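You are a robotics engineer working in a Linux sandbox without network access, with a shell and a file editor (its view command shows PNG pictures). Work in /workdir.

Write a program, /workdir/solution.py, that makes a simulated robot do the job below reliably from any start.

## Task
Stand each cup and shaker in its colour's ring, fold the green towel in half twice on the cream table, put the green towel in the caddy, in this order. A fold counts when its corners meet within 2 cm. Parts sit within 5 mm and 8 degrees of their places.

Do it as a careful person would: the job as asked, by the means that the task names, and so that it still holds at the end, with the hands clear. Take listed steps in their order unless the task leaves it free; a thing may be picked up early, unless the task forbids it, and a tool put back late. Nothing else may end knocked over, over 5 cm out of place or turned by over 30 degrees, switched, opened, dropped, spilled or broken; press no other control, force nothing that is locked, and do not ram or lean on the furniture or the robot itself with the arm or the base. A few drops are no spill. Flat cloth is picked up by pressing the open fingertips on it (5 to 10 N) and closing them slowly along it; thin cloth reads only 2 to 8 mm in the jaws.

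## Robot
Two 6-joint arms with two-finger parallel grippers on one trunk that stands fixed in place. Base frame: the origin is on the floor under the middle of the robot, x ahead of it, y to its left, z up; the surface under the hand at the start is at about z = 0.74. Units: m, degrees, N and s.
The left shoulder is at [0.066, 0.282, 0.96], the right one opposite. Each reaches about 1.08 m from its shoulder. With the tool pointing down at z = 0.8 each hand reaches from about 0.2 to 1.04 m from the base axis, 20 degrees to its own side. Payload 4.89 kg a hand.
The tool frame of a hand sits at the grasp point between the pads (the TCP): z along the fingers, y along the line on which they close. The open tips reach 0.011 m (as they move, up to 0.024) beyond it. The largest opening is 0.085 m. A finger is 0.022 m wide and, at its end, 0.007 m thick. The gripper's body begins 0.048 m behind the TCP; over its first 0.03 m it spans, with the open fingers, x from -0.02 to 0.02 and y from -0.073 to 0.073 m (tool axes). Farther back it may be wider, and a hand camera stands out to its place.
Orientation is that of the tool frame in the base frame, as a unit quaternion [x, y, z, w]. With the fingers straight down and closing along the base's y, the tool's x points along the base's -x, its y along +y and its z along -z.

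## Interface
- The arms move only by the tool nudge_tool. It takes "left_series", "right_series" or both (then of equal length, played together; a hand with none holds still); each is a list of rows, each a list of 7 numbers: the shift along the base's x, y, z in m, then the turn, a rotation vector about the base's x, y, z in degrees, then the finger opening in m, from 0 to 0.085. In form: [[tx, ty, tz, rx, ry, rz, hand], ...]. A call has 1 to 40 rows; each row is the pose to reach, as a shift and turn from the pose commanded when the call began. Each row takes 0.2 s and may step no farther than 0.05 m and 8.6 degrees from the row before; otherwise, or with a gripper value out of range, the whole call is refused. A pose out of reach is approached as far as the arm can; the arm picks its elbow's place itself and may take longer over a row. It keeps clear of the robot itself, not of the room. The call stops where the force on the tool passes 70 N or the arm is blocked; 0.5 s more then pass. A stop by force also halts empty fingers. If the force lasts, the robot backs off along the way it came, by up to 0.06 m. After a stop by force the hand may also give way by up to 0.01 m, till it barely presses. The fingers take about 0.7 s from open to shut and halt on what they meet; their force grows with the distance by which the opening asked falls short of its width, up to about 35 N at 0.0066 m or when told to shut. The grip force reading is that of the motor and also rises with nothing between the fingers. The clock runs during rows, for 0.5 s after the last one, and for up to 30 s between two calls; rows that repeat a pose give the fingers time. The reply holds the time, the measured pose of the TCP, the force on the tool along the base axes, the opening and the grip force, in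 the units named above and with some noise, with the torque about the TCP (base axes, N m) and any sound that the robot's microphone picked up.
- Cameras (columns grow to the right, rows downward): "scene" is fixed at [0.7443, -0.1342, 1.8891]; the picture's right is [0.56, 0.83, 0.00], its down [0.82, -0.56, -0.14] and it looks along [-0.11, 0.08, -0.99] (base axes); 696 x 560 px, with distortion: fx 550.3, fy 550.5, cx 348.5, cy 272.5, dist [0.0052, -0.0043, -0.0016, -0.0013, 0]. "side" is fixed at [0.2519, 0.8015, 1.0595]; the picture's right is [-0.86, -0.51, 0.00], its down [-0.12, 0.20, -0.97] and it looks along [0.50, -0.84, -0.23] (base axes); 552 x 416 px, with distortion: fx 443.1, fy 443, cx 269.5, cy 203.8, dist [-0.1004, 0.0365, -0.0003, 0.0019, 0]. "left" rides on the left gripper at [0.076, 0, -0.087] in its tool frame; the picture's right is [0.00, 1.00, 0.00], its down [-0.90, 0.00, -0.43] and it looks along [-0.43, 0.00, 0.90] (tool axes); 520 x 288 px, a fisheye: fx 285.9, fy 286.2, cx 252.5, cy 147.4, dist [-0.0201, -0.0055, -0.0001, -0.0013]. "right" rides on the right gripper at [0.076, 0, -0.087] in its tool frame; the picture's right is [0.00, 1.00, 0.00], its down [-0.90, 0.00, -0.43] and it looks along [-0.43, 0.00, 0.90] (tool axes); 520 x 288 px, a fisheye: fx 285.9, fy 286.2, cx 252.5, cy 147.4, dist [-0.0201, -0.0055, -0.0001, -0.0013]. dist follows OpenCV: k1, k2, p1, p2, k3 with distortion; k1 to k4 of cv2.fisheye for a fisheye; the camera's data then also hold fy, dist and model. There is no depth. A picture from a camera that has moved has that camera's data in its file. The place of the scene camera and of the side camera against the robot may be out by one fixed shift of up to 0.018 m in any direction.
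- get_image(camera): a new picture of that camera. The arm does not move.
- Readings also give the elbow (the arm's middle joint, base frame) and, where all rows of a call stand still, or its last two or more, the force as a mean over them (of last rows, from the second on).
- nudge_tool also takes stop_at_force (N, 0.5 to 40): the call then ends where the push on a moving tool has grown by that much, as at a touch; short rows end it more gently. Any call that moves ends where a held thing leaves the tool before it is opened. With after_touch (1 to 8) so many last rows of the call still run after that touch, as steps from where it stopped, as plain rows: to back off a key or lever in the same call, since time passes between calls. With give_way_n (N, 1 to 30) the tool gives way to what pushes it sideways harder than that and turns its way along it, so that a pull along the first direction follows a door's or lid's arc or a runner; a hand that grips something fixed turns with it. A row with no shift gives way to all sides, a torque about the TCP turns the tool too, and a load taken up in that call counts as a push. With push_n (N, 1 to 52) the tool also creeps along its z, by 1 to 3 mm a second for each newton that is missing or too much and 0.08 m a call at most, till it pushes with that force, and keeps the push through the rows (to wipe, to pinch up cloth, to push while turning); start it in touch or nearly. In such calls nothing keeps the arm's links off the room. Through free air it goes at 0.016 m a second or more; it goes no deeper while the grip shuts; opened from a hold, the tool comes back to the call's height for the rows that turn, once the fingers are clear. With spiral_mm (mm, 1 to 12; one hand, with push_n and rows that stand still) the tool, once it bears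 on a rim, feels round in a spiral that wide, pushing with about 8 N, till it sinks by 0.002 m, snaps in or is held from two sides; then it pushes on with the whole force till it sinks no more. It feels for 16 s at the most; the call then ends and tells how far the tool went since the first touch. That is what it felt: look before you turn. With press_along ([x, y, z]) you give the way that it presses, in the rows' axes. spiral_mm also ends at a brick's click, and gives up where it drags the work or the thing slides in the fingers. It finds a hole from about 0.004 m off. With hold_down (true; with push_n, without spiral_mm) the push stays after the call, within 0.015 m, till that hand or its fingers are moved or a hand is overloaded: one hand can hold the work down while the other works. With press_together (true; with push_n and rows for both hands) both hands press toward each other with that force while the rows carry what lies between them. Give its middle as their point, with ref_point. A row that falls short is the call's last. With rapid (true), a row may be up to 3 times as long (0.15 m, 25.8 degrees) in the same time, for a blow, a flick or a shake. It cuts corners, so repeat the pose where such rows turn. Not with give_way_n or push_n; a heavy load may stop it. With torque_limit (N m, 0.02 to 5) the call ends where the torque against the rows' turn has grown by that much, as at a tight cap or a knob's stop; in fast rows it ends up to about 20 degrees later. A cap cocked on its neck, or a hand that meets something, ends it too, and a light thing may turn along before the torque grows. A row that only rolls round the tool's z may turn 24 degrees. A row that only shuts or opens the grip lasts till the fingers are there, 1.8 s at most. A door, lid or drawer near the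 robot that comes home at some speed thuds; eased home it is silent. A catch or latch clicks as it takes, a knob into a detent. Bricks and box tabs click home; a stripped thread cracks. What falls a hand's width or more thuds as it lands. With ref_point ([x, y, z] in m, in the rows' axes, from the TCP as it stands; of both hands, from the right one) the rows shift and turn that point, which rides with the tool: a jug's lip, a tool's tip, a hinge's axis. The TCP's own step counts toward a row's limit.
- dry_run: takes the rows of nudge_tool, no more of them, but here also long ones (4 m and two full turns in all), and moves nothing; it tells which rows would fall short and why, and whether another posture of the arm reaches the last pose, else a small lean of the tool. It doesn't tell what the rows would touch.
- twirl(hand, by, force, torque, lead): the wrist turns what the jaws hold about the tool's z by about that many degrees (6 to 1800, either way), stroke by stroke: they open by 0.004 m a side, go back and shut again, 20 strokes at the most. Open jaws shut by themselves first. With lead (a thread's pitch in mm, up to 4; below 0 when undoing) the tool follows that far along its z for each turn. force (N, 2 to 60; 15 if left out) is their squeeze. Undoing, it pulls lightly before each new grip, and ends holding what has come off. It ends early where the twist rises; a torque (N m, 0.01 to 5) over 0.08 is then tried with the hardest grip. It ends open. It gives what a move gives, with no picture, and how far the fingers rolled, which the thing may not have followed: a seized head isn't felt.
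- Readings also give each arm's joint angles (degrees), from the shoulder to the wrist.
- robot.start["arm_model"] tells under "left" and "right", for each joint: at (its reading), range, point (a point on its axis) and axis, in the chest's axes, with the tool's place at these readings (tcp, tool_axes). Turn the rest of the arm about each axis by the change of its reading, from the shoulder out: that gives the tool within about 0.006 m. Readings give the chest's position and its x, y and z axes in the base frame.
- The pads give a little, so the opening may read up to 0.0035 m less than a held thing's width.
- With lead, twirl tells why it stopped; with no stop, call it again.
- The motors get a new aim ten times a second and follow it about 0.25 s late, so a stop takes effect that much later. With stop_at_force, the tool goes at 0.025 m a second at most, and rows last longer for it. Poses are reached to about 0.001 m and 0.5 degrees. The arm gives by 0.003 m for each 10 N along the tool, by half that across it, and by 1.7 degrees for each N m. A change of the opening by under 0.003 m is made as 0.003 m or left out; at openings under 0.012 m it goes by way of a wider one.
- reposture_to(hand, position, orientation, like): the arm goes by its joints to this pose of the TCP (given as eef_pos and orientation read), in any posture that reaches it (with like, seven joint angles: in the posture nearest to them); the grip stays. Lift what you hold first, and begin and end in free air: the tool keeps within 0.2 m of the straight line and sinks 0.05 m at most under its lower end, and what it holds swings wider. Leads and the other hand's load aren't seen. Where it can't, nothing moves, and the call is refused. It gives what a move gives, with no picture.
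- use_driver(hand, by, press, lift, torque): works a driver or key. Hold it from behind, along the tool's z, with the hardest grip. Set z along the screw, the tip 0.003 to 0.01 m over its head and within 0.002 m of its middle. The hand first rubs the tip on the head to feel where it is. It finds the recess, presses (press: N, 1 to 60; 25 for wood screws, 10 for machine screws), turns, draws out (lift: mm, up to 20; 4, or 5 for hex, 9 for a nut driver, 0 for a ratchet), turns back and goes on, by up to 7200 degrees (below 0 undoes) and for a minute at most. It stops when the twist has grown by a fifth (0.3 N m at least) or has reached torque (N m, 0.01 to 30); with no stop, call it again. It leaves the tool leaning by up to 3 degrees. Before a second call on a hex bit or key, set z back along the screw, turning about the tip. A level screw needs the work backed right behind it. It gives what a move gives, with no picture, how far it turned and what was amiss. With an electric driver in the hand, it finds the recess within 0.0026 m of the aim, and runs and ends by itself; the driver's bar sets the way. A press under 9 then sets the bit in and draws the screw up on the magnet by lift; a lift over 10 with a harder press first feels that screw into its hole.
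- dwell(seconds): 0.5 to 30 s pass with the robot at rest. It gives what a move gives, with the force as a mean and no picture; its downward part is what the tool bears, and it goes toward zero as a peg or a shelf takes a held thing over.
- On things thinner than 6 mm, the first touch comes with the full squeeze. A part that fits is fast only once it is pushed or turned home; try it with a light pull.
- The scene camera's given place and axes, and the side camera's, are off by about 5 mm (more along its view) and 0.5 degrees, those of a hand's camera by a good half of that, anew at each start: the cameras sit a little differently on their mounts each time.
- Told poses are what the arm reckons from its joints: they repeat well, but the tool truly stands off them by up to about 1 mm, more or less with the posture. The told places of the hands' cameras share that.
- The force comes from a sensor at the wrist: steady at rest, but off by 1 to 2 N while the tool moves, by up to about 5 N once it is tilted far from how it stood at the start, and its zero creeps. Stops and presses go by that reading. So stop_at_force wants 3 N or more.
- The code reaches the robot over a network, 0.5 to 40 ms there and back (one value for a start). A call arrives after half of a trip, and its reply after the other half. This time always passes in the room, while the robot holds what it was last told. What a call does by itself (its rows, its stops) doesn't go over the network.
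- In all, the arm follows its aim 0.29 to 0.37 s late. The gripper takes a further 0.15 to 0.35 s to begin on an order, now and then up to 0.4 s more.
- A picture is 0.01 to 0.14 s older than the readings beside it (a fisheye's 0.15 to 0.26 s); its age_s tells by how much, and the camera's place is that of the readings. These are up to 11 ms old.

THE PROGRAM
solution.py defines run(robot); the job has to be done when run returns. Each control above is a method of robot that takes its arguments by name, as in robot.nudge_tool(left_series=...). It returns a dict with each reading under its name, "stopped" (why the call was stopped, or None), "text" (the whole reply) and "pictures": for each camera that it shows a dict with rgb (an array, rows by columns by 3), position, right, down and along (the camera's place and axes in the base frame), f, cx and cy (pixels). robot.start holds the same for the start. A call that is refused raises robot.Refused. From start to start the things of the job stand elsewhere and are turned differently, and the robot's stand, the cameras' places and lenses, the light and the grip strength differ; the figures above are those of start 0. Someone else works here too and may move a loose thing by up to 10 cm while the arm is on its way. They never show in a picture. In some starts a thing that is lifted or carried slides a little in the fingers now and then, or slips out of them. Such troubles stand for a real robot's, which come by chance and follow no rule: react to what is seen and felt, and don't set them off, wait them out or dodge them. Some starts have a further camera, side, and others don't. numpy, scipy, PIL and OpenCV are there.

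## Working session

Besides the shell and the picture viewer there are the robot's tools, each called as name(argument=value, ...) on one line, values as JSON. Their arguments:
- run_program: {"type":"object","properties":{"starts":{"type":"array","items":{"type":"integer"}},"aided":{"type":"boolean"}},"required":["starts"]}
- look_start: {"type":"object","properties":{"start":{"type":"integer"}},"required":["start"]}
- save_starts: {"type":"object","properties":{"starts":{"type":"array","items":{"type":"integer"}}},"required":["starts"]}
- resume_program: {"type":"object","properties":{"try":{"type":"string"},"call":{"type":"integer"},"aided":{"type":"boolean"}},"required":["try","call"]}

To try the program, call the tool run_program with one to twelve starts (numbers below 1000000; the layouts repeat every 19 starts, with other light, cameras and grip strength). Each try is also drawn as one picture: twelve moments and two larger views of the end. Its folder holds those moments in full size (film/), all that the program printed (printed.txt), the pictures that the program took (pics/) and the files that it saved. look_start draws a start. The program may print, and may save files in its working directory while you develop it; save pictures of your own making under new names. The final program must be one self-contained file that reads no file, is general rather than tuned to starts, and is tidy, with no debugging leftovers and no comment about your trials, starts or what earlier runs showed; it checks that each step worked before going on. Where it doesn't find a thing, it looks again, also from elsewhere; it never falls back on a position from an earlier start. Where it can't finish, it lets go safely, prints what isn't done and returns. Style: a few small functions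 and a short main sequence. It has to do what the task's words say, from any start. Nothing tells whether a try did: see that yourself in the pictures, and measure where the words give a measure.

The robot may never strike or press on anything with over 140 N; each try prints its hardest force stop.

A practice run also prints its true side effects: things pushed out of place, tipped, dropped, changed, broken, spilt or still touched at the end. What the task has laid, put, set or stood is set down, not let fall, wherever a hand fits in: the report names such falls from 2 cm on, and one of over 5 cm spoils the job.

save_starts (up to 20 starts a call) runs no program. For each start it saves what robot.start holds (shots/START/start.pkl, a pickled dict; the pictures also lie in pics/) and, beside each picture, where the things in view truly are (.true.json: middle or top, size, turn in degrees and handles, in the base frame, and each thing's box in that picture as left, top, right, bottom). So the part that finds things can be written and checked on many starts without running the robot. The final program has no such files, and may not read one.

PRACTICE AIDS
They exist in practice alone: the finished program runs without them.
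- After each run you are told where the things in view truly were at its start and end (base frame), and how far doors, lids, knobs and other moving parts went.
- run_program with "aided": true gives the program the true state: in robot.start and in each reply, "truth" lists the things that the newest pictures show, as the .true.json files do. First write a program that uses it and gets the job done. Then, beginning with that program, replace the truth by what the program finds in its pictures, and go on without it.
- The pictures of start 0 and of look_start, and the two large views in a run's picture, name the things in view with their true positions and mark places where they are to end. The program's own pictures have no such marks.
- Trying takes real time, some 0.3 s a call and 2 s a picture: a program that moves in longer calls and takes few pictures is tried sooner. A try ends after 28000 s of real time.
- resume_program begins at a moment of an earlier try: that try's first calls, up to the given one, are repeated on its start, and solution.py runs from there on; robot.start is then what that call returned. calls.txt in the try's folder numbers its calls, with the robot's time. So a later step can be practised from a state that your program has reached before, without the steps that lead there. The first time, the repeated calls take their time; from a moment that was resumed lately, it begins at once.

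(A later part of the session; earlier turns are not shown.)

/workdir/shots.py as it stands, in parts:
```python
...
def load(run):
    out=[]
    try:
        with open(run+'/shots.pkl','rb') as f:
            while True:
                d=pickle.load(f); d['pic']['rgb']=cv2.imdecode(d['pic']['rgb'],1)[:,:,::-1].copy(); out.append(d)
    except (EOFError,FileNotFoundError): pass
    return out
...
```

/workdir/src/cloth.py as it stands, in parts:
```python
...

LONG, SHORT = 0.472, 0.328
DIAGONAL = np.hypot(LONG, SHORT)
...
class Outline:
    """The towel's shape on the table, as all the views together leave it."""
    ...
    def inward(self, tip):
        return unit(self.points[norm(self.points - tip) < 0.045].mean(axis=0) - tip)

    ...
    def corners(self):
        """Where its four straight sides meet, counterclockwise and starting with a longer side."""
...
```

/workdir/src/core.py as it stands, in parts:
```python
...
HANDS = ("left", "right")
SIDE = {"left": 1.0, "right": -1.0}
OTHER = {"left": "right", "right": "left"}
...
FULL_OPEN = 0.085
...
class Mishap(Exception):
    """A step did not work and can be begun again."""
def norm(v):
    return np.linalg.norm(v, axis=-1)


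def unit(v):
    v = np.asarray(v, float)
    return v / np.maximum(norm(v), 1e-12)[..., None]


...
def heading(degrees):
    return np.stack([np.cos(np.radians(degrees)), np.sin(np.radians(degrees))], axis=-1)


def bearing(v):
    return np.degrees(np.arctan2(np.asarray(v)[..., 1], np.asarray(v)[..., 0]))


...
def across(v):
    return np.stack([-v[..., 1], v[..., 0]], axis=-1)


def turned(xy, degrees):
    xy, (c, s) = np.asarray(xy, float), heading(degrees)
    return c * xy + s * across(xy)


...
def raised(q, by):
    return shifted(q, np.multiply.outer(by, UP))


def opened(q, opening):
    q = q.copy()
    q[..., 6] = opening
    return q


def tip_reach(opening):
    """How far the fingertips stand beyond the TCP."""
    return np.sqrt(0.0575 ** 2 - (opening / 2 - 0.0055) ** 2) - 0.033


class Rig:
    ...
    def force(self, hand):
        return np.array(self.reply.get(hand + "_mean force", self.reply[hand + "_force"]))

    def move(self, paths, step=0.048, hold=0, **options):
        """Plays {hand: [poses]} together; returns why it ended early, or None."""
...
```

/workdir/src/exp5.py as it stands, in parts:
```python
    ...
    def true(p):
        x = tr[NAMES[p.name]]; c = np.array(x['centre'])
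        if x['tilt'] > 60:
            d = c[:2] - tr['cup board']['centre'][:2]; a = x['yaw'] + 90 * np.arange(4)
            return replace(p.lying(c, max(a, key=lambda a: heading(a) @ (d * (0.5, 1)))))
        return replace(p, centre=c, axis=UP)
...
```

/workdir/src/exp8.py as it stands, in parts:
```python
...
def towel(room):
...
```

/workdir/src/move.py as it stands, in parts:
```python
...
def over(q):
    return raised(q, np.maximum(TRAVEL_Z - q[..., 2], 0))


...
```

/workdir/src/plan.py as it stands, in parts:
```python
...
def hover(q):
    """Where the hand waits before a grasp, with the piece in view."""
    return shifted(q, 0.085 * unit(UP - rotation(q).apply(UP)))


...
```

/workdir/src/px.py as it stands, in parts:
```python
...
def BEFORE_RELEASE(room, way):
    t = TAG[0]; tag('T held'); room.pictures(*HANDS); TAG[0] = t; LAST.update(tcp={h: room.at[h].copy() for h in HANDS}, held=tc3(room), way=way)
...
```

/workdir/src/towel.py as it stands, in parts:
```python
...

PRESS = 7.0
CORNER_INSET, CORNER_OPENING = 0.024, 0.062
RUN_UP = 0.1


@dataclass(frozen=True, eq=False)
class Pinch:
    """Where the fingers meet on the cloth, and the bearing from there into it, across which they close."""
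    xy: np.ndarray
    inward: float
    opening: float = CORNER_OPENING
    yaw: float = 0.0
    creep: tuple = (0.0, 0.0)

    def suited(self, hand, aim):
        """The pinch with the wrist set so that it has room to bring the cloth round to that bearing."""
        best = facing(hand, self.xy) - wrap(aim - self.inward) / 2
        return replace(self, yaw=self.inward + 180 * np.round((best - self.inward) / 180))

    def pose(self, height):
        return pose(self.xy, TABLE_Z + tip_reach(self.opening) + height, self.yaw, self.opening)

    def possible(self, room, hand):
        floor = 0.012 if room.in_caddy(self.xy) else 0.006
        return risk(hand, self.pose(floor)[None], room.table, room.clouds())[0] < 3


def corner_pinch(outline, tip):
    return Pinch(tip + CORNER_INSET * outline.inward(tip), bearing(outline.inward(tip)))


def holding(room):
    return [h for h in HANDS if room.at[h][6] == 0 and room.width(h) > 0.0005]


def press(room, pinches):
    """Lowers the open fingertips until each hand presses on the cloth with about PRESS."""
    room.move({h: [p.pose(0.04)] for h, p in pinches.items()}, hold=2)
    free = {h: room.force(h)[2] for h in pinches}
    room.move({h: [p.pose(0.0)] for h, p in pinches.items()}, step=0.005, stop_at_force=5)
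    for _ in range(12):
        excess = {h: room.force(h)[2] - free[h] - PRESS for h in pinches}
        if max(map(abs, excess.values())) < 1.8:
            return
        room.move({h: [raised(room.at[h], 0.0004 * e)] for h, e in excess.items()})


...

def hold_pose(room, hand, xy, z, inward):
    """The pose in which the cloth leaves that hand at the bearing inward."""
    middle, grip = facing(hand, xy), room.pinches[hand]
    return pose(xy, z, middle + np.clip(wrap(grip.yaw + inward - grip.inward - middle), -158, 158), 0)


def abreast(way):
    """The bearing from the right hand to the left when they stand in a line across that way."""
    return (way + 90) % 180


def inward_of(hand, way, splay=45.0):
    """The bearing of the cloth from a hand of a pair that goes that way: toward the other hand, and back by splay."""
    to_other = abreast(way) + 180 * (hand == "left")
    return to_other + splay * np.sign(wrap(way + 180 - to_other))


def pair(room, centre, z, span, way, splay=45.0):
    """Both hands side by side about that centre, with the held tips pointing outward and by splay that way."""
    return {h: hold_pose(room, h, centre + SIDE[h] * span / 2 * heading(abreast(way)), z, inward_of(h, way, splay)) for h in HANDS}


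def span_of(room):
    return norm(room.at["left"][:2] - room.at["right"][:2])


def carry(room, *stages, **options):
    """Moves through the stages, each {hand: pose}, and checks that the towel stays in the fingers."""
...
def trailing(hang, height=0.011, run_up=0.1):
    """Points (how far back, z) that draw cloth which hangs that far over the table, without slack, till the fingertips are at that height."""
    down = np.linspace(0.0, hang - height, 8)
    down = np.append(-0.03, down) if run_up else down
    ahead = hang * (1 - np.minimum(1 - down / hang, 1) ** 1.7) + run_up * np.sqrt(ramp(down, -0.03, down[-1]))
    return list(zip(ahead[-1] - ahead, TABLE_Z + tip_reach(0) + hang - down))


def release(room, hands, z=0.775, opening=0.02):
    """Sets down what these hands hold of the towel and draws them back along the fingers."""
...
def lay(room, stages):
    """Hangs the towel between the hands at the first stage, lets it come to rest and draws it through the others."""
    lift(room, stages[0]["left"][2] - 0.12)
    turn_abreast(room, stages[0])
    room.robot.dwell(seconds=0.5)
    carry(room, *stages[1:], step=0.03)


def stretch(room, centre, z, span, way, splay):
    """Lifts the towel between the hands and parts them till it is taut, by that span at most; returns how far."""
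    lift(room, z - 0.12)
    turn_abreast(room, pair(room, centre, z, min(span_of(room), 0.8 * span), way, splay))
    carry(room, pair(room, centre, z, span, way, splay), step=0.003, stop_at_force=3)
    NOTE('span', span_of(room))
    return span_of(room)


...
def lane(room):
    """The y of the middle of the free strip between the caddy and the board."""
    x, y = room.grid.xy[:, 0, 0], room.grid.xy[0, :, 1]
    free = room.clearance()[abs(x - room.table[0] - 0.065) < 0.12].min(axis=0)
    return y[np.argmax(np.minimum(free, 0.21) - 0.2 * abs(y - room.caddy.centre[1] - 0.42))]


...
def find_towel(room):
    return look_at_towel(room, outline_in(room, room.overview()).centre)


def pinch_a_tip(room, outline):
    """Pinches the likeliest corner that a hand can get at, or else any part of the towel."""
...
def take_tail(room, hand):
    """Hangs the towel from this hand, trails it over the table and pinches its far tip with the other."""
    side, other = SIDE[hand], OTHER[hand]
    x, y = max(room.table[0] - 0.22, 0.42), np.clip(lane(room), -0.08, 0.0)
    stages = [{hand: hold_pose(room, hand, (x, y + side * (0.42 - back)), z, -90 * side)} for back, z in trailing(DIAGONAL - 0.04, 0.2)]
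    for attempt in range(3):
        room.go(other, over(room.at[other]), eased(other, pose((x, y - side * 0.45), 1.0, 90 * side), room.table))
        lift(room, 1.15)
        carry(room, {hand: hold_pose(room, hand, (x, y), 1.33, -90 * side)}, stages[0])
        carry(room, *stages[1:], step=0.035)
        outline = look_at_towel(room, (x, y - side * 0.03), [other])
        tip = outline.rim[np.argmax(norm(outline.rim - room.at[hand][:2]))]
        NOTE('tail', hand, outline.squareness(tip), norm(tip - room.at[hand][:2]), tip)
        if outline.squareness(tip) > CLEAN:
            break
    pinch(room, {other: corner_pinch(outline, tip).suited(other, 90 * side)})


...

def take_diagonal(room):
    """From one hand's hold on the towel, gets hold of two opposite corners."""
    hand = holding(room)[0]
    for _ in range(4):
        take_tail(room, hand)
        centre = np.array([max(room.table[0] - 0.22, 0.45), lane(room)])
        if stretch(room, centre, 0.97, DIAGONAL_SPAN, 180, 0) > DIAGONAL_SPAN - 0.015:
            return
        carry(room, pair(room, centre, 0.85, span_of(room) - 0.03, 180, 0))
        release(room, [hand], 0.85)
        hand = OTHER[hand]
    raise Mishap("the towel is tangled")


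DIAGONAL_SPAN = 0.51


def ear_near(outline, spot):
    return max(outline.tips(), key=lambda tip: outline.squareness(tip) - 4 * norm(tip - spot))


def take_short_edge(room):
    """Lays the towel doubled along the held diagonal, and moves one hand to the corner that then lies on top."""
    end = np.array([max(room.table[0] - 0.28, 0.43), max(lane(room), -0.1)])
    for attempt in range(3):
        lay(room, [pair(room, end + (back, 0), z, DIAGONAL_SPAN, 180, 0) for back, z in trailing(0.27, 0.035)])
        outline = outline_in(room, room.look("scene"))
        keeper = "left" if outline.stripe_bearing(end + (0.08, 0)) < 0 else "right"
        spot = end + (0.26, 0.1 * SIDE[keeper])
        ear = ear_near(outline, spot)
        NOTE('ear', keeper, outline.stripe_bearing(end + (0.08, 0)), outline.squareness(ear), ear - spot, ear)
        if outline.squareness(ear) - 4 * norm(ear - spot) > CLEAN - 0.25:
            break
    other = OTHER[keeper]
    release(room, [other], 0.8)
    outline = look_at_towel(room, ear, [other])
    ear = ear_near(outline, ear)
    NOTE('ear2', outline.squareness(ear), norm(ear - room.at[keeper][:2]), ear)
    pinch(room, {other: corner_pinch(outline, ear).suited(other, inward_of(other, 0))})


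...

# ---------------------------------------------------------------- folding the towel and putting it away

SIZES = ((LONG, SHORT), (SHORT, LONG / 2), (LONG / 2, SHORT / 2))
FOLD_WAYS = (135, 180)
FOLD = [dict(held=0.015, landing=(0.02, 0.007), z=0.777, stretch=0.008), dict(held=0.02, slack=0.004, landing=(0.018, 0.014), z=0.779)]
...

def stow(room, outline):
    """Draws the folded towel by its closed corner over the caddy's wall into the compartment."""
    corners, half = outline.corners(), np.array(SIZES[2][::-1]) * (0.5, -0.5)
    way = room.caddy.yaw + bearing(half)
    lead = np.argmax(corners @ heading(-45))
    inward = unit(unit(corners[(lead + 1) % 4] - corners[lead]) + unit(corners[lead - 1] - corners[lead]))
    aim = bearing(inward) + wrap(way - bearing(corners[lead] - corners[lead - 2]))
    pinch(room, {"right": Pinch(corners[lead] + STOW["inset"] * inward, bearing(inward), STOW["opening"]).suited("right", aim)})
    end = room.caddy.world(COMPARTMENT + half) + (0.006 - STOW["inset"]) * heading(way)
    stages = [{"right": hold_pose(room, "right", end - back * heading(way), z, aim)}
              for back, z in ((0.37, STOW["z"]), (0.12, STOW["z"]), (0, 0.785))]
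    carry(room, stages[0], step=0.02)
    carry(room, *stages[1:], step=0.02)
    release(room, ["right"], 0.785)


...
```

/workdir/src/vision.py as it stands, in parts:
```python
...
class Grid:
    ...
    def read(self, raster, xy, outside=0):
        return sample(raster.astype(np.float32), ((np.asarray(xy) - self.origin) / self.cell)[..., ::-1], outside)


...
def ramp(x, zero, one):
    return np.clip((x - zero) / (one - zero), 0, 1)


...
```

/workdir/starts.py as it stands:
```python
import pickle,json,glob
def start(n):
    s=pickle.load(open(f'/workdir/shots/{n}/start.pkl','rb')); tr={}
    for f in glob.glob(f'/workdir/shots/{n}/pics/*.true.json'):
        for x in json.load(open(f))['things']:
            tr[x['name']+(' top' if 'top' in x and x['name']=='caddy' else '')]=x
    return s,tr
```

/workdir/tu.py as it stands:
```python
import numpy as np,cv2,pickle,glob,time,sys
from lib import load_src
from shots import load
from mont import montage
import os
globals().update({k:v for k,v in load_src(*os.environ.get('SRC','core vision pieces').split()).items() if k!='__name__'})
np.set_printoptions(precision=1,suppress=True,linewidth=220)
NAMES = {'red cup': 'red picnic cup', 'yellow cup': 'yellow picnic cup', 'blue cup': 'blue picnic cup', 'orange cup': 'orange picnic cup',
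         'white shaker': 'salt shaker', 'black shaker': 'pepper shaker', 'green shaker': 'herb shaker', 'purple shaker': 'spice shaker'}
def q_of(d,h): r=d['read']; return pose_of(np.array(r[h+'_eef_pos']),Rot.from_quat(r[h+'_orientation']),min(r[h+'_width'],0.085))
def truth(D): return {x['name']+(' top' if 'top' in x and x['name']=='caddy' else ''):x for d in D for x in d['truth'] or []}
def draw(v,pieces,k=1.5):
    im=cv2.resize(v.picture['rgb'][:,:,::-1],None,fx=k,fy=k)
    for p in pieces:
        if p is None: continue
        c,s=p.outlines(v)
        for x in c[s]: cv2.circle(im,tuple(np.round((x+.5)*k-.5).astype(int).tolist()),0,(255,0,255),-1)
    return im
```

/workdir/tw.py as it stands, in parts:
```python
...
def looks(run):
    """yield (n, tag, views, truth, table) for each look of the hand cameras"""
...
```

View /workdir/v/o.png

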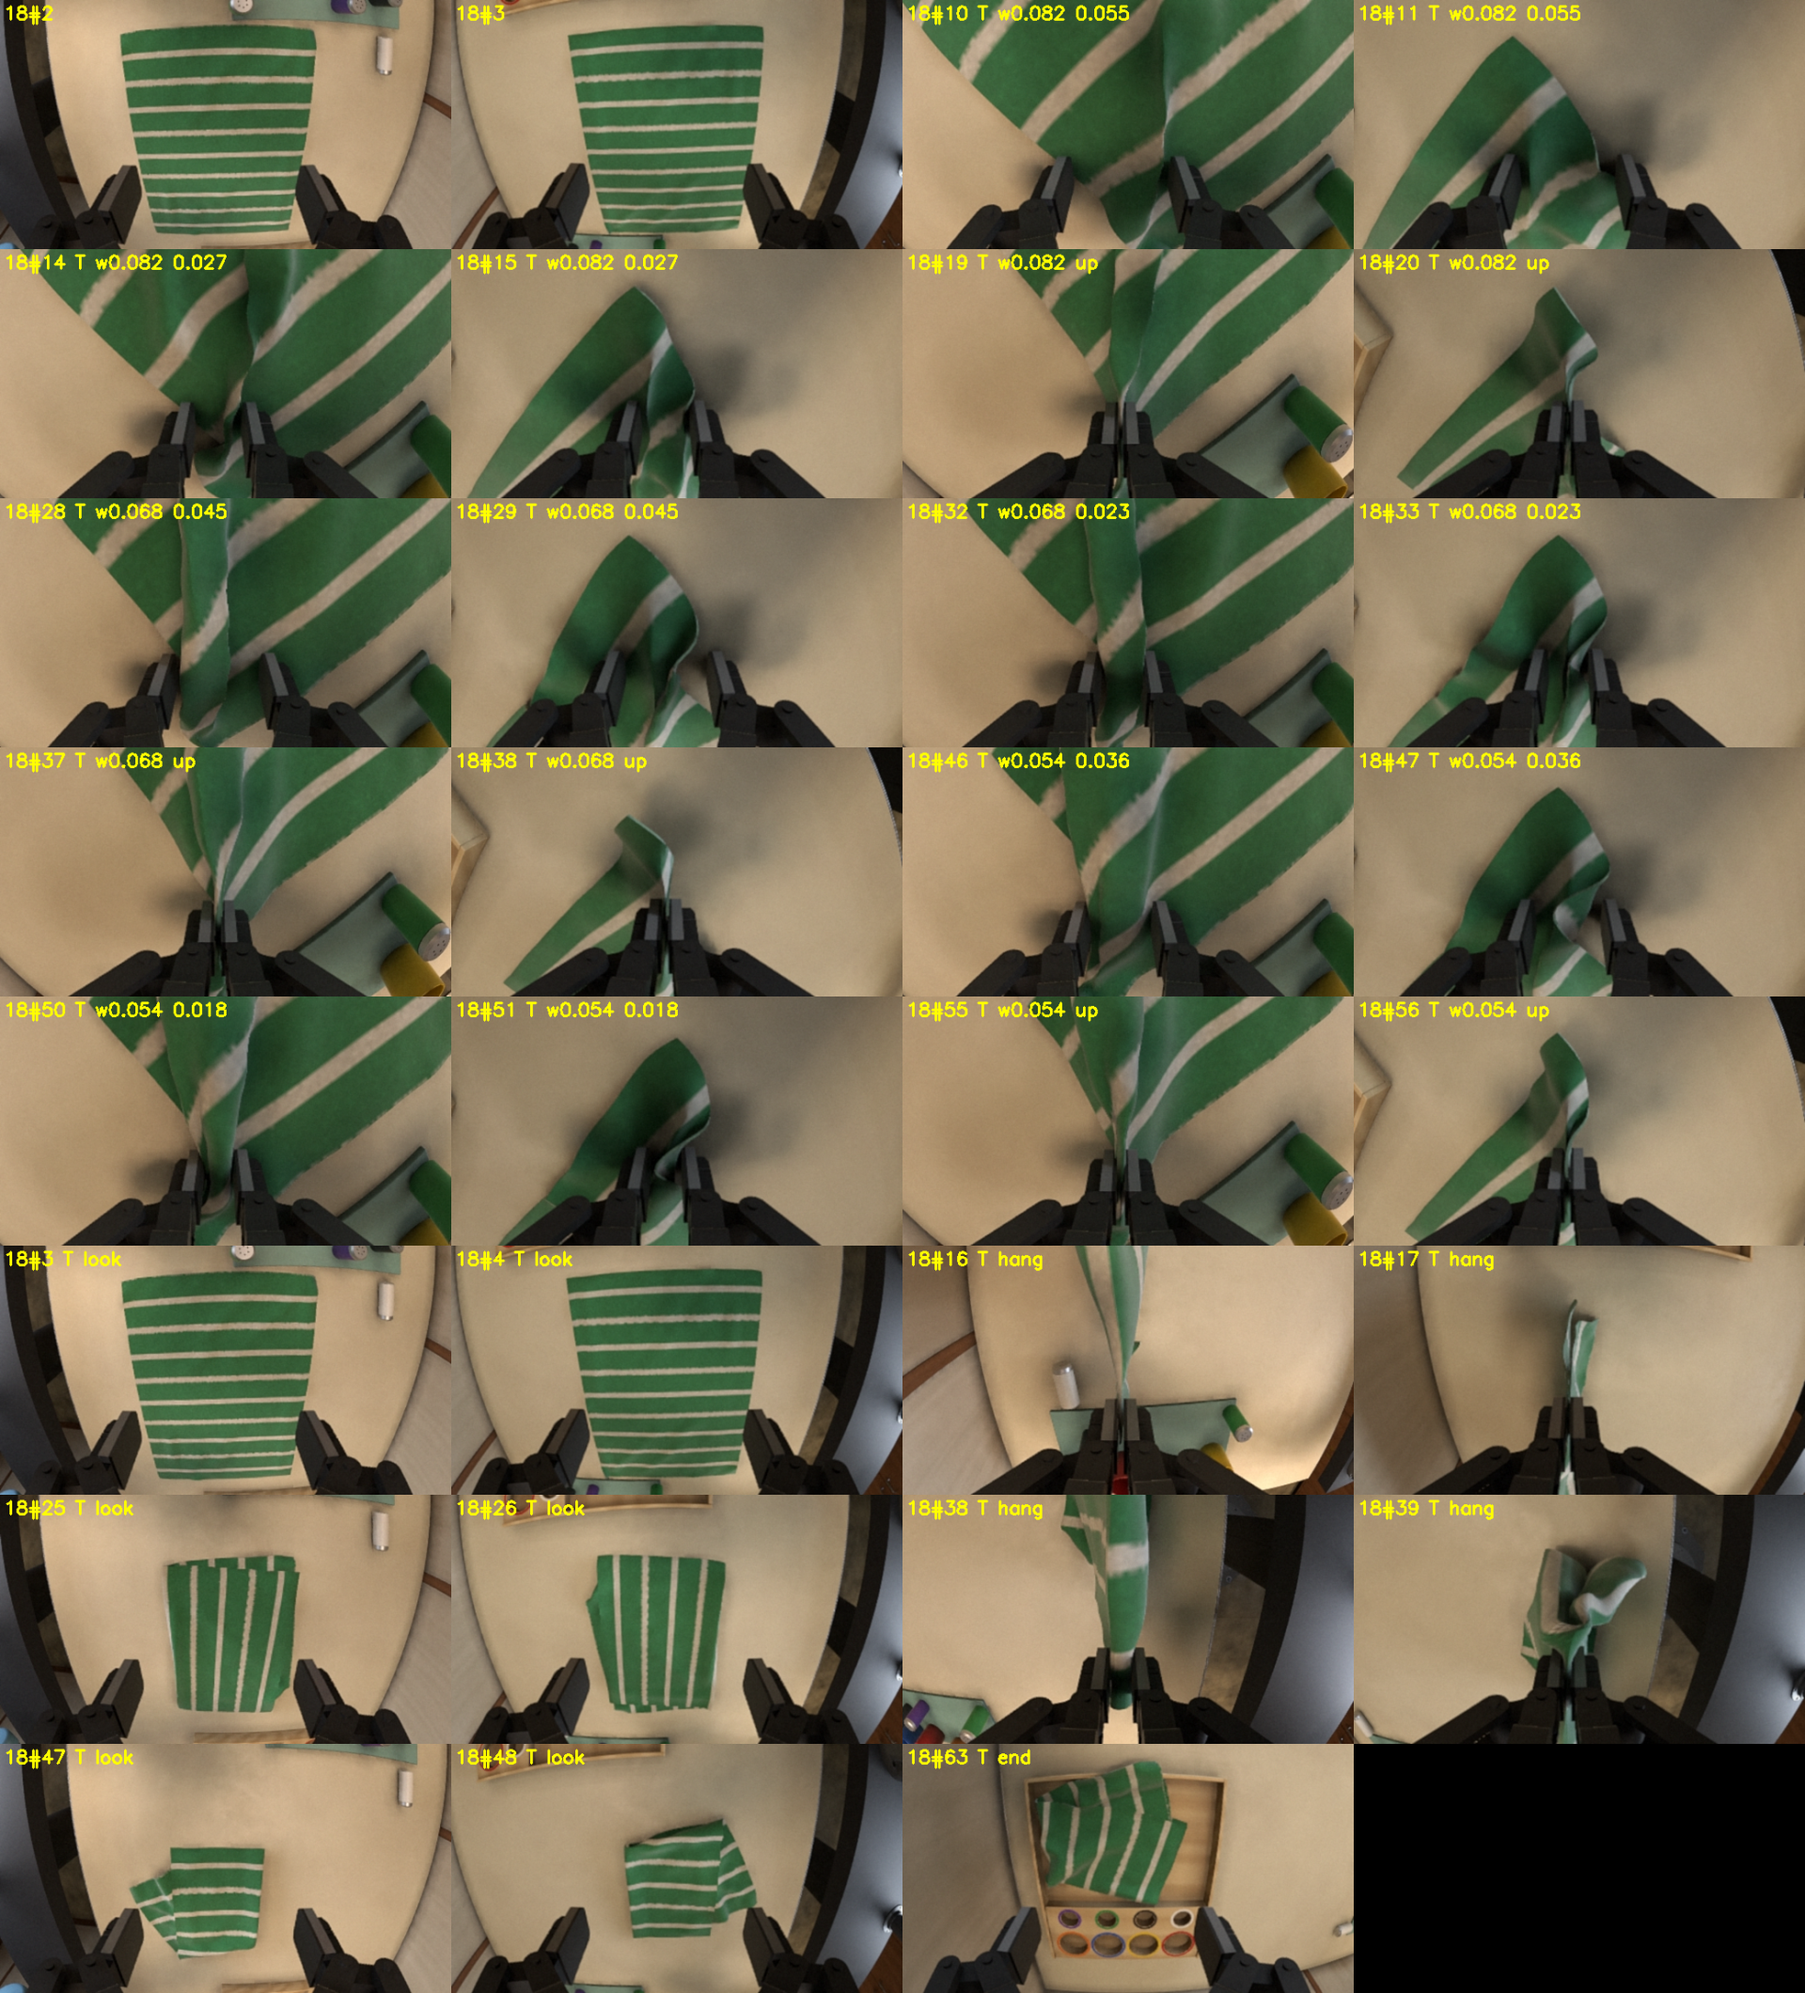

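```bash
cd /workdir; cat > t_cell.py <<'E'
from tw import *
L=[]; sides=[]
for run in sorted(glob.glob('runs/025_*')):
    for n,tag,cams,views,tr,T in looks(run):
        t=tr.get('green towel')
        if not t or not tag.startswith('T after'): continue
        c=np.array(t['own_corners'])[:,:2]
        i,j=min(((0,3),(1,2)),key=lambda e:c[list(e),0].mean())
        if abs(norm(c[i]-c[j])-0.336)>0.006: continue
        u=across(unit(c[i]-c[j])); u*=np.sign(u[0]); 
        try: o=Outline(views(),T)
        except Mishap: continue
        s=(o.rim-c[j])@unit(c[i]-c[j]); d=(o.rim-c[j])@u
        out=[]
        for a,b in((0.02,0.06),(0.09,0.13),(0.2,0.24),(0.275,0.315)):
            m=(s>a)&(s<b)
            out.append(np.median(d[m&(d>0.15)])-np.median(d[m&(d<0.05)]) if (m&(d>0.15)).any() and (m&(d<0.05)).any() else np.nan)
        print(run[-7:],n,tag,np.round(1e3*np.array(out)),round(1e3*norm(c[i]-c[j]),1)); L+=out
L=np.array(L); L=L[np.isfinite(L)]*1e3
for p in np.arange(15,27,0.25): z=np.exp(2j*np.pi*L/p).mean(); print(p,round(abs(z),2),round(np.angle(z)/2/np.pi*p,1),end=' | ')
E
python3 t_cell.py 2>&1 | tail -50; python3 - <<'E'
import glob,json,numpy as np
for f in sorted(glob.glob('/workdir/shots/*/pics/*scene.true.json'))[:40:4]:
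    d=json.load(open(f)); d=d if isinstance(d,list) else d.get('things',d)
    print([ {k:v for k,v in x.items() if k not in('box',)} for x in d if 'towel' in x['name']])
E
```

```text
_start0 90 T after D1 [234. 284. 281. 254.] 331.9
_start0 113 T after A2 [262. 194. 203. 256.] 331.0
_start0 135 T after B [292. 275. 278. 288.] 330.4
_start0 157 T after C [271. 278. 270. 276.] 330.0
_start0 179 T after B [286. 291. 277. 289.] 332.2
_start1 84 T after D2 [244. 275. 224. 286.] 332.4
_start1 108 T after D2 [283. 214. 275. 243.] 335.7
_start1 131 T after A1 [274. 221. 226. 276.] 332.0
_start1 154 T after B [296. 268. 269. 290.] 335.1
_start1 177 T after A2 [267. 224. 227. 260.] 331.1
start12 84 T after D1 [230. 277. 280. 223.] 334.0
start12 107 T after A1 [284. 203. 234. 284.] 332.0
start12 151 T after A2 [250. 204. 195. 242.] 333.2
start16 84 T after D1 [236. 261. 249. 240.] 332.2
_start2 151 T after C [272. 256. 274. 264.] 333.2
_start2 175 T after A3 [255. 240. 247. 247.] 335.3
_start5 84 T after A1 [229. 234. 235. 263.] 333.9
_start5 107 T after A3 [268. 228. 213. 250.] 331.0
_start5 130 T after A3 [252. 189. 242. 239.] 331.2
_start5 175 T after A1 [253. 254. 266. 264.] 334.8
_start7 85 T after B [290. 274. 276. 296.] 333.0
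_start7 109 T after A3 [252. 222. 227. 264.] 333.0
_start7 131 T after C [267. 236. 267. 273.] 334.6
_start7 176 T after A3 [245. 246. 248. 265.] 332.9
_start8 106 T after A2 [284. 272. 267. 282.] 337.1
_start8 128 T after D2 [248. 248. 274. 257.] 337.0
_start8 150 T after D2 [251. 242. 274. 263.] 330.0
_start8 172 T after A3 [242. 189. 208. 254.] 335.1
_start8 194 T after C [282. 288. 281. 284.] 332.0
_start9 85 T after A3 [261. 248. 205. 268.] 330.0
_start9 108 T after D1 [220. 284. 282. 225.] 334.0
_start9 130 T after C [274. 269. 250. 276.] 333.0
_start9 153 T after D2 [224. 295. 294. 269.] 330.5
_start9 175 T after D2 [260. 284. 289. 245.] 335.1
15.0 0.06 -3.4 | 15.25 0.06 -7.2 | 15.5 0.05 4.6 | 15.75 0.05 1.2 | 16.0 0.05 -2.1 | 16.25 0.04 -5.3 | 16.5 0.04 8.1 | 16.75 0.04 5.3 | 17.0 0.04 2.5 | 17.25 0.03 -0.1 | 17.5 0.03 -2.7 | 17.75 0.04 -5.3 | 18.0 0.04 -7.9 | 18.25 0.05 7.6 | 18.5 0.06 4.9 | 18.75 0.06 2.1 | 19.0 0.07 -0.7 | 19.25 0.08 -3.7 | 19.5 0.09 -6.7 | 19.75 0.1 -9.8 | 20.0 0.11 7.1 | 20.25 0.11 4.2 | 20.5 0.12 1.3 | 20.75 0.12 -1.7 | 21.0 0.12 -4.7 | 21.25 0.12 -7.6 | 21.5 0.12 -10.6 | 21.75 0.12 8.1 | 22.0 0.12 5.3 | 22.25 0.12 2.6 | 22.5 0.12 -0.2 | 22.75 0.12 -3.0 | 23.0 0.11 -5.8 | 23.25 0.11 -8.5 | 23.5 0.11 -11.3 | 23.75 0.1 9.7 | 24.0 0.1 7.2 | 24.25 0.1 4.7 | 24.5 0.1 2.2 | 24.75 0.09 -0.2 | 25.0 0.09 -2.6 | 25.25 0.09 -5.0 | 25.5 0.08 -7.4 | 25.75 0.08 -9.8 | 26.0 0.08 -12.2 | 26.25 0.08 11.8 | 26.5 0.08 9.7 | 26.75 0.08 7.6 | [{'name': 'green towel', 'centre': [0.666, 0.052, 0.762], 'corners': [[0.562, 0.011, 0.753], [0.753, -0.022, 0.742], [0.751, 0.119, 0.763], [0.605, 0.182, 0.741]], 'top_z': 0.814, 'own_corners': [[0.666, 0.12, 0.741], [0.765, -0.012, 0.743], [0.693, 0.018, 0.794], [0.605, 0.182, 0.741]], 'lies_open': 0.24}]
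[{'name': 'green towel', 'centre': [0.794, -0.071, 0.762], 'corners': [[0.663, -0.098, 0.777], [0.878, -0.146, 0.743], [0.873, -0.003, 0.772], [0.712, 0.065, 0.741]], 'top_z': 0.821, 'own_corners': [[0.839, -0.006, 0.751], [0.891, -0.137, 0.744], [0.8, -0.131, 0.821], [0.712, 0.065, 0.741]], 'lies_open': 0.27}]
[{'name': 'green towel', 'centre': [0.728, 0.09, 0.761], 'corners': [[0.636, 0.035, 0.755], [0.797, -0.001, 0.744], [0.821, 0.149, 0.751], [0.709, 0.222, 0.741]], 'top_z': 0.815, 'own_corners': [[0.751, 0.156, 0.741], [0.797, -0.001, 0.744], [0.744, 0.038, 0.791], [0.709, 0.222, 0.741]], 'lies_open': 0.23}]
[{'name': 'green towel', 'centre': [0.665, -0.093, 0.762], 'corners': [[0.543, -0.112, 0.748], [0.719, -0.191, 0.741], [0.765, -0.046, 0.775], [0.618, 0.039, 0.747]], 'top_z': 0.817, 'own_corners': [[0.695, -0.024, 0.741], [0.749, -0.178, 0.744], [0.688, -0.137, 0.783], [0.649, 0.045, 0.741]], 'lies_open': 0.25}]
[{'name': 'green towel', 'centre': [0.712, -0.084, 0.762], 'corners': [[0.578, -0.002, 0.741], [0.645, -0.173, 0.753], [0.819, -0.113, 0.742], [0.755, 0.014, 0.766]], 'top_z': 0.809, 'own_corners': [[0.694, -0.011, 0.748], [0.825, -0.098, 0.743], [0.756, -0.181, 0.759], [0.578, -0.002, 0.741]], 'lies_open': 0.24}]
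[{'name': 'green towel', 'centre': [0.685, -0.034, 0.762], 'corners': [[0.571, -0.054, 0.749], [0.726, -0.135, 0.741], [0.769, 0.038, 0.76], [0.649, 0.121, 0.741]], 'top_z': 0.801, 'own_corners': [[0.723, 0.029, 0.747], [0.756, -0.122, 0.742], [0.687, -0.1, 0.801], [0.649, 0.121, 0.741]], 'lies_open': 0.24}]
[{'name': 'green towel', 'centre': [0.738, 0.013, 0.762], 'corners': [[0.619, 0.103, 0.741], [0.619, -0.047, 0.746], [0.828, -0.042, 0.757], [0.802, 0.096, 0.772]], 'top_z': 0.811, 'own_corners': [[0.73, 0.093, 0.75], [0.852, 0.001, 0.743], [0.794, -0.029, 0.793], [0.619, 0.103, 0.741]], 'lies_open': 0.24}]
[{'name': 'green towel', 'centre': [0.642, -0.162, 0.763], 'corners': [[0.51, -0.151, 0.747], [0.63, -0.265, 0.742], [0.744, -0.179, 0.77], [0.671, -0.01, 0.741]], 'top_z': 0.817, 'own_corners': [[0.692, -0.101, 0.741], [0.713, -0.262, 0.744], [0.642, -0.201, 0.808], [0.671, -0.01, 0.741]], 'lies_open': 0.26}]
[{'name': 'green towel', 'centre': [0.666, 0.052, 0.762], 'corners': [[0.562, 0.011, 0.753], [0.753, -0.022, 0.742], [0.751, 0.119, 0.763], [0.605, 0.182, 0.741]], 'top_z': 0.814, 'own_corners': [[0.666, 0.12, 0.741], [0.765, -0.012, 0.743], [0.693, 0.018, 0.794], [0.605, 0.182, 0.741]], 'lies_open': 0.24}]
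[{'name': 'green towel', 'centre': [0.692, 0.011, 0.76], 'corners': [[0.589, -0.052, 0.758], [0.777, -0.065, 0.741], [0.77, 0.073, 0.771], [0.614, 0.132, 0.741]], 'top_z': 0.807, 'own_corners': [[0.713, 0.078, 0.746], [0.797, -0.039, 0.744], [0.724, -0.025, 0.786], [0.614, 0.132, 0.741]], 'lies_open': 0.26}]
```

```bash
cd /workdir; cp src/towel.py src/towel_v3.py; cp src/cloth.py src/cloth_v3.py; python3 - <<'E'
s=open('src/towel.py').read()
def rep(a,b,n=1):
    global s
    assert s.count(a)>=1,a
    s=s.replace(a,b)
def cut(a,b,new=''):
    global s
    i=s.index(a); j=s.index(b,i) if b else len(s); s=s[:i]+new+s[j:]
cut('PRESS = 7.0','@dataclass','''PRESS = 7.0
TIP_INSET = 0.045
EDGE_INSET = 0.013


''')
rep('''    opening: float = CORNER_OPENING
    yaw: float = 0.0
    creep: tuple = (0.0, 0.0)
''','''    opening: float = 0.052
    yaw: float = 0.0
    splay: float = 45.0
''')
rep('''    return Pinch(tip + CORNER_INSET * outline.inward(tip), bearing(outline.inward(tip)))
''','''    return Pinch(tip + TIP_INSET * outline.inward(tip), bearing(outline.inward(tip)))


def edge_pinch(spot, inward, opening=0.05):
    """The pinch that raises a pleat square to the edge at that spot."""
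    return Pinch(spot + EDGE_INSET * unit(inward), bearing(inward), opening, bearing(inward), 0.0)
''')
cut('def press(room','def hold_pose','''def hover(room, pinches):
    if not all(p.possible(room, h) for h, p in pinches.items()):
        raise Mishap("the towel lies where it cannot be pinched")
    room.move({h: [opened(over(room.at[h]), p.opening), p.pose(0.14)] for h, p in pinches.items()})
    if any(norm(room.at[h][:3] - p.pose(0.14)[:3]) > 0.01 for h, p in pinches.items()):
        raise Mishap("the arms were stopped on their way")
    room.pinches.update(pinches)


def press(room, pinches, force=PRESS):
    """Lowers the open fingertips until each hand presses on the cloth with about that force."""
    room.move({h: [p.pose(0.025)] for h, p in pinches.items()}, hold=2)
    free = {h: room.force(h)[2] for h in pinches}
    room.move({h: [p.pose(0.0)] for h, p in pinches.items()}, step=0.005, stop_at_force=5)
    for _ in range(12):
        excess = {h: room.force(h)[2] - free[h] - force for h in pinches}
        if max(map(abs, excess.values())) < 1.8:
            return
        room.move({h: [raised(room.at[h], 0.0004 * e)] for h, e in excess.items()})


def gather(room, hands, ends):
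    """Closes the pressing fingers through these openings, and makes up for their growing reach."""
    widths = {h: np.append(room.at[h][6], ends) for h in hands}
    rises = {h: tip_reach((w[1:] + w[:-1]) / 2) - tip_reach(w[0]) for h, w in widths.items()}
    room.move({h: [opened(raised(room.at[h], z), w) for z, w in zip(rises[h], ends)] for h in hands})


def pinch(room, pinches):
    """Presses the open fingertips on the towel and closes them slowly along it, for each of {hand: Pinch}."""
    hover(room, pinches)
    for _ in range(3):
        press(room, pinches)
        gather(room, pinches, np.append(np.linspace(max(p.opening for p in pinches.values()), 0.013, 5)[1:], 0))
        room.move({h: [raised(room.at[h], 0.015)] for h in pinches}, step=0.02)
        pinches = {h: replace(p, xy=p.xy + 0.006 * heading(p.inward), opening=min(p.opening + 0.01, FULL_OPEN))
                   for h, p in pinches.items() if h not in holding(room)}
        if not pinches:
            return
    raise Mishap("the towel was not caught")


''')
rep('def hold_pose(room, hand, xy, z, inward):','def hold_pose(room, hand, xy, z, inward, lean=(0.0, 0.0)):')
rep('-158, 158), 0)','-158, 158), 0, lean)')
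rep('def inward_of(hand, way, splay=45.0):','def inward_of(hand, way, splay):')
cut('def pair(','def span_of','''def pair(room, centre, z, span, way, lean=0.0):
    """Both hands side by side about that centre, set to go that way and leaning into it."""
    return {h: hold_pose(room, h, centre + SIDE[h] * span / 2 * heading(abreast(way)), z,
                         inward_of(h, way, room.pinches[h].splay), lean * heading(way)) for h in HANDS}


''')
rep('def stretch(room, centre, z, span, way, splay):','def stretch(room, centre, z, span, way):')
rep('0.8 * span), way, splay))','0.8 * span), way))')
rep('z, span, way, splay), step','z, span, way), step')
rep('trailing(DIAGONAL - 0.04, 0.2)','trailing(DIAGONAL - TIP_INSET - 0.016, 0.2)')
cut('def take_diagonal','def ear_near','''def take_diagonal(room):
    """From one hand's hold on the towel, gets hold of two opposite corners."""
    hand, span = holding(room)[0], DIAGONAL - 2 * TIP_INSET - 0.02
    for _ in range(4):
        take_tail(room, hand)
        room.pinches = {h: replace(p, splay=0.0) for h, p in room.pinches.items()}
        centre = np.array([max(room.table[0] - 0.22, 0.45), lane(room)])
        if stretch(room, centre, 0.97, span, 180) > span - 0.015:
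            return
        carry(room, pair(room, centre, 0.85, span_of(room) - 0.03, 180))
        release(room, [hand], 0.85)
        hand = OTHER[hand]
    raise Mishap("the towel is tangled")


''')
rep('''lay(room, [pair(room, end + (back, 0), z, DIAGONAL_SPAN, 180, 0) for''','''lay(room, [pair(room, end + (back, 0), z, span, 180) for''')
rep('''    end = np.array([max(room.table[0] - 0.28, 0.43), max(lane(room), -0.1)])
''','''    end, span = np.array([max(room.table[0] - 0.28, 0.43), max(lane(room), -0.1)]), span_of(room)
''')
cut('''    pinch(room, {other: corner_pinch(outline, ear)''','# ---------------------------------------------------------------- folding','''    along = turned(outline.inward(ear), 45 * SIDE[other])
    room.pinches[keeper] = replace(room.pinches[keeper], splay=45.0)
    pinch(room, {other: edge_pinch(ear + FLAP * turned(along, -90 * SIDE[other]), along).suited(other, -90 * SIDE[other])})


FLAP = 0.05


def lay_flat(room, span):
    """Lays the towel out, away from the robot, from the held ends of a short edge; returns where its middle lies."""
    centre = np.array([max(room.table[0] - 0.115, 0.62), lane(room)])
    hang = LONG - FLAP - 0.015
    lay(room, [pair(room, centre + (hang - LONG / 2 - back, 0), z, span, 0) for back, z in trailing(hang)])
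    release(room, HANDS)
    return centre


def spread(room):
    """Lays the towel out from any state, by way of a diagonal."""
    if not holding(room):
        pinch_a_tip(room, find_towel(room))
    take_diagonal(room)
    take_short_edge(room)
    return lay_flat(room, stretch(room, np.array([0.5, lane(room)]), 1.0, SHORT - 0.03, 0) - 0.012)


def turn_over(room, outline):
    """Lays the spread towel out again, from the end that faces the robot."""
    tips = outline.near_corners()
    along = unit(tips["left"] - tips["right"])
    pinch(room, {h: edge_pinch(tips[h] - FLAP * across(along), -SIDE[h] * along) for h in HANDS})
    return lay_flat(room, span_of(room))


''')
cut('FOLD_WAYS = ','def stow','''FOLD_WAYS = (315, 0)
STOW = dict(opening=0.06, inset=0.02, z=0.84)
LEAN = 30


def lay_doubled(room, folds):
    """Lifts the towel by the held ends of its halving line, and trails both halves onto the table."""
    way, half, span = FOLD_WAYS[folds], SIZES[folds][0] / 2, span_of(room)
    centre = np.array([max(room.table[0] - 0.12, 0.56), lane(room)])
    hang = half - 0.02
    lay(room, [pair(room, centre + (hang - half / 2 - back) * heading(way), z, span, way, LEAN * ramp(-z, -0.87, -0.79))
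               for back, z in trailing(hang)])
    BEFORE_RELEASE(room, way)
    release(room, HANDS)
    return centre


''')
open('src/towel.py','w').write(s)
s=open('src/cloth.py').read()
rep('0.472, 0.328','0.472, 0.333')
s+='''
    def near_corners(self):
        """The corners, left and right, of the end that faces the robot."""
        return {h: self.rim[np.argmax(self.rim @ heading(180 - 45 * SIDE[h]))] for h in HANDS}

    def sides_at(self, depth):
        """The points of the rim, left and right, that far from the end that faces the robot."""
        tips = self.near_corners()
        along = unit(tips["left"] - tips["right"])
        rim = self.rim[np.argsort(abs((tips["left"] - self.rim) @ across(along) - depth))[:12]]
        return {h: rim[np.argmax(SIDE[h] * rim @ along)] for h in HANDS}

    def onto_stripe(self, spot, inward):
        """That point of the rim, moved along the rim to the middle of the nearest stripe."""
        offsets = np.arange(-0.025, 0.0251, 0.001)
        spots = spot + offsets[:, None, None] * across(inward) + np.arange(0.01, 0.05, 0.002)[:, None] * inward
        pale = 1 - self.grid.read(self.green, spots).mean(axis=1)
        return spot + np.average(offsets, weights=np.maximum(pale - (pale.max() + pale.min()) / 2, 0) + 1e-9) * across(inward)
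'''
open('src/cloth.py','w').write(s)
E
grep -n "def ramp" -A4 src/*.py | head; grep -n "class Grid" -A32 src/vision.py; cat t_fake.py | head -60; cat hookq.py
```

```text
src/vision.py:59:def ramp(x, zero, one):
src/vision.py-60-    return np.clip((x - zero) / (one - zero), 0, 1)
src/vision.py-61-
src/vision.py-62-
src/vision.py-63-def table_colours(pictures, table):
37:class Grid:
38-    """A level raster over the table; its rows run along x and its columns along y."""
39-
40-    def __init__(self, centre, half, cell):
41-        self.cell = cell
42-        count = np.round(2 * np.broadcast_to(half, 2) / cell).astype(int) + 1
43-        self.origin = np.asarray(centre, float)[:2] - (count - 1) * cell / 2
44-        self.xy = self.origin + np.moveaxis(np.indices(count), 0, -1) * cell
45-
46-    def view(self, picture, image, z, outside=0):
47-        return sample(image, project(picture, at_height(self.xy, z)), outside)
48-
49-    def read(self, raster, xy, outside=0):
50-        return sample(raster.astype(np.float32), ((np.asarray(xy) - self.origin) / self.cell)[..., ::-1], outside)
51-
52-
53-def log_colour(rgb):
54-    """Red against green, blue against green and lightness, as logarithms."""
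55-    r, g, b = np.moveaxis(np.log(np.asarray(rgb, np.float32) + 4), -1, 0)
56-    return np.stack([r - g, b - g, (r + g + b) / 3], axis=-1)
57-
58-
59-def ramp(x, zero, one):
60-    return np.clip((x - zero) / (one - zero), 0, 1)
61-
62-
63-def table_colours(pictures, table):
64-    """How the bare cream table looks to each camera; it serves as the white balance."""
65-    grid = Grid(table, TABLE_HALF - 0.03, 0.008)
66-
67-    def usual(camera, where):
68-        rgb = grid.view(pictures[camera], pictures[camera]["rgb"], TABLE_Z)
69-        seen = log_colour(rgb[where & (rgb.min(axis=-1) > 45) & (rgb.max(axis=-1) < 254)])
# kinematic stand-in for the robot: catches exceptions and impossible poses before a real try
import sys,os,numpy as np
from scipy.spatial.transform import Rotation as Rot
from starts import start
class Fake:
    class Refused(Exception): pass
    def __init__(s,n):
        s.start,tr=start(n); s.start['truth']=list(tr.values()); s.r={k:v for k,v in s.start.items() if k!='pictures'}; s.r['stopped']=None; s.r['text']=''; s.poses=[]
    def nudge_tool(s,**k):
        r=dict(s.r)
        for h in ('left','right'):
            rows=k.get(h+'_series')
            if rows:
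                rows=np.array(rows); assert len(rows)<=40 and np.isfinite(rows).all(); R=Rot.from_rotvec(np.vstack([[0,0,0],rows[:,3:6]]),degrees=True)
                assert np.degrees((R[1:]*R[:-1].inv()).magnitude()).max()<=8.6, 'turn'
                assert np.linalg.norm(np.diff(np.vstack([[0,0,0],rows[:,:3]]),axis=0),axis=1).max()<=(0.15 if k.get('rapid') else 0.05)
                r[h+'_eef_pos']=np.array(r[h+'_eef_pos'])+rows[-1,:3]; r[h+'_orientation']=(R[-1]*Rot.from_quat(r[h+'_orientation'])).as_quat(); r[h+'_width']=max(rows[-1,6],0.002); n=len(rows)
                s.poses.append((h,r[h+'_eef_pos'],r[h+'_orientation']))
        r['t']+=0.5+0.2*n; s.r=r; return r
    def dwell(s,seconds): return s.r
    def get_image(s,camera): return dict(pictures={camera:s.start['pictures'][camera]},truth=s.start['truth'])
if __name__=='__main__':
    n=int(sys.argv[1]); f=Fake(n); os.makedirs(f'/tmp/fake_start{n}',exist_ok=True); os.chdir(f'/tmp/fake_start{n}'); os.system('rm -f log.txt shots.pkl')
    g={'__name__':'sol'}; exec(compile(open('/workdir/solution.py').read(),'/workdir/solution.py','exec'),g)
    if len(sys.argv)>2: exec(sys.argv[2],g)
    g['run'](f)
exec(open('/workdir/hook0.py').read())
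def run(robot):
    global look_at_towel, SHARED
    SHARED='/tmp/land.txt'
    room=Room(Spy(robot)); locate_caddy(room); room.placed={p.name for p in PIECES}; TAG[0]='T'; board=room.board.copy(); y=lane(room)
    C=np.array([[0.4,y+0.164,0.741],[0.872,y+0.164,0.741],[0.872,y-0.164,0.741],[0.4,y-0.164,0.741]]); globals()['tc3']=lambda room:S[0]; S=[C]
    _lu=lay_under
    def lu(room,tail,way,*a):
        _lu(room,tail,way,*a); S[0]=C.copy()
        for k,sg in ((1,1),(2,-1),(0,1),(3,-1)): S[0][k,:2]=tail+sg*0.164*heading(abreast(way))
    globals()['lay_under']=lu
    _lat=look_at_towel
    def look_at_towel(room,xy,hands=HANDS):
        try: _lat(room,xy,hands)
        except Mishap: pass
        room.board=board; return O(np.array(xy),SIZES[1],45,room.table)
    _l=Room.look; Room.look=lambda s,*c:_l(s)*len(c)
    for i in range(12): S[0]=C; cycle(room,near_edge(room))
    S[0]=C; full(room,near_edge(room)); print(room.reply['t']); [print('   ',b) for b in BAD[:6]]
```

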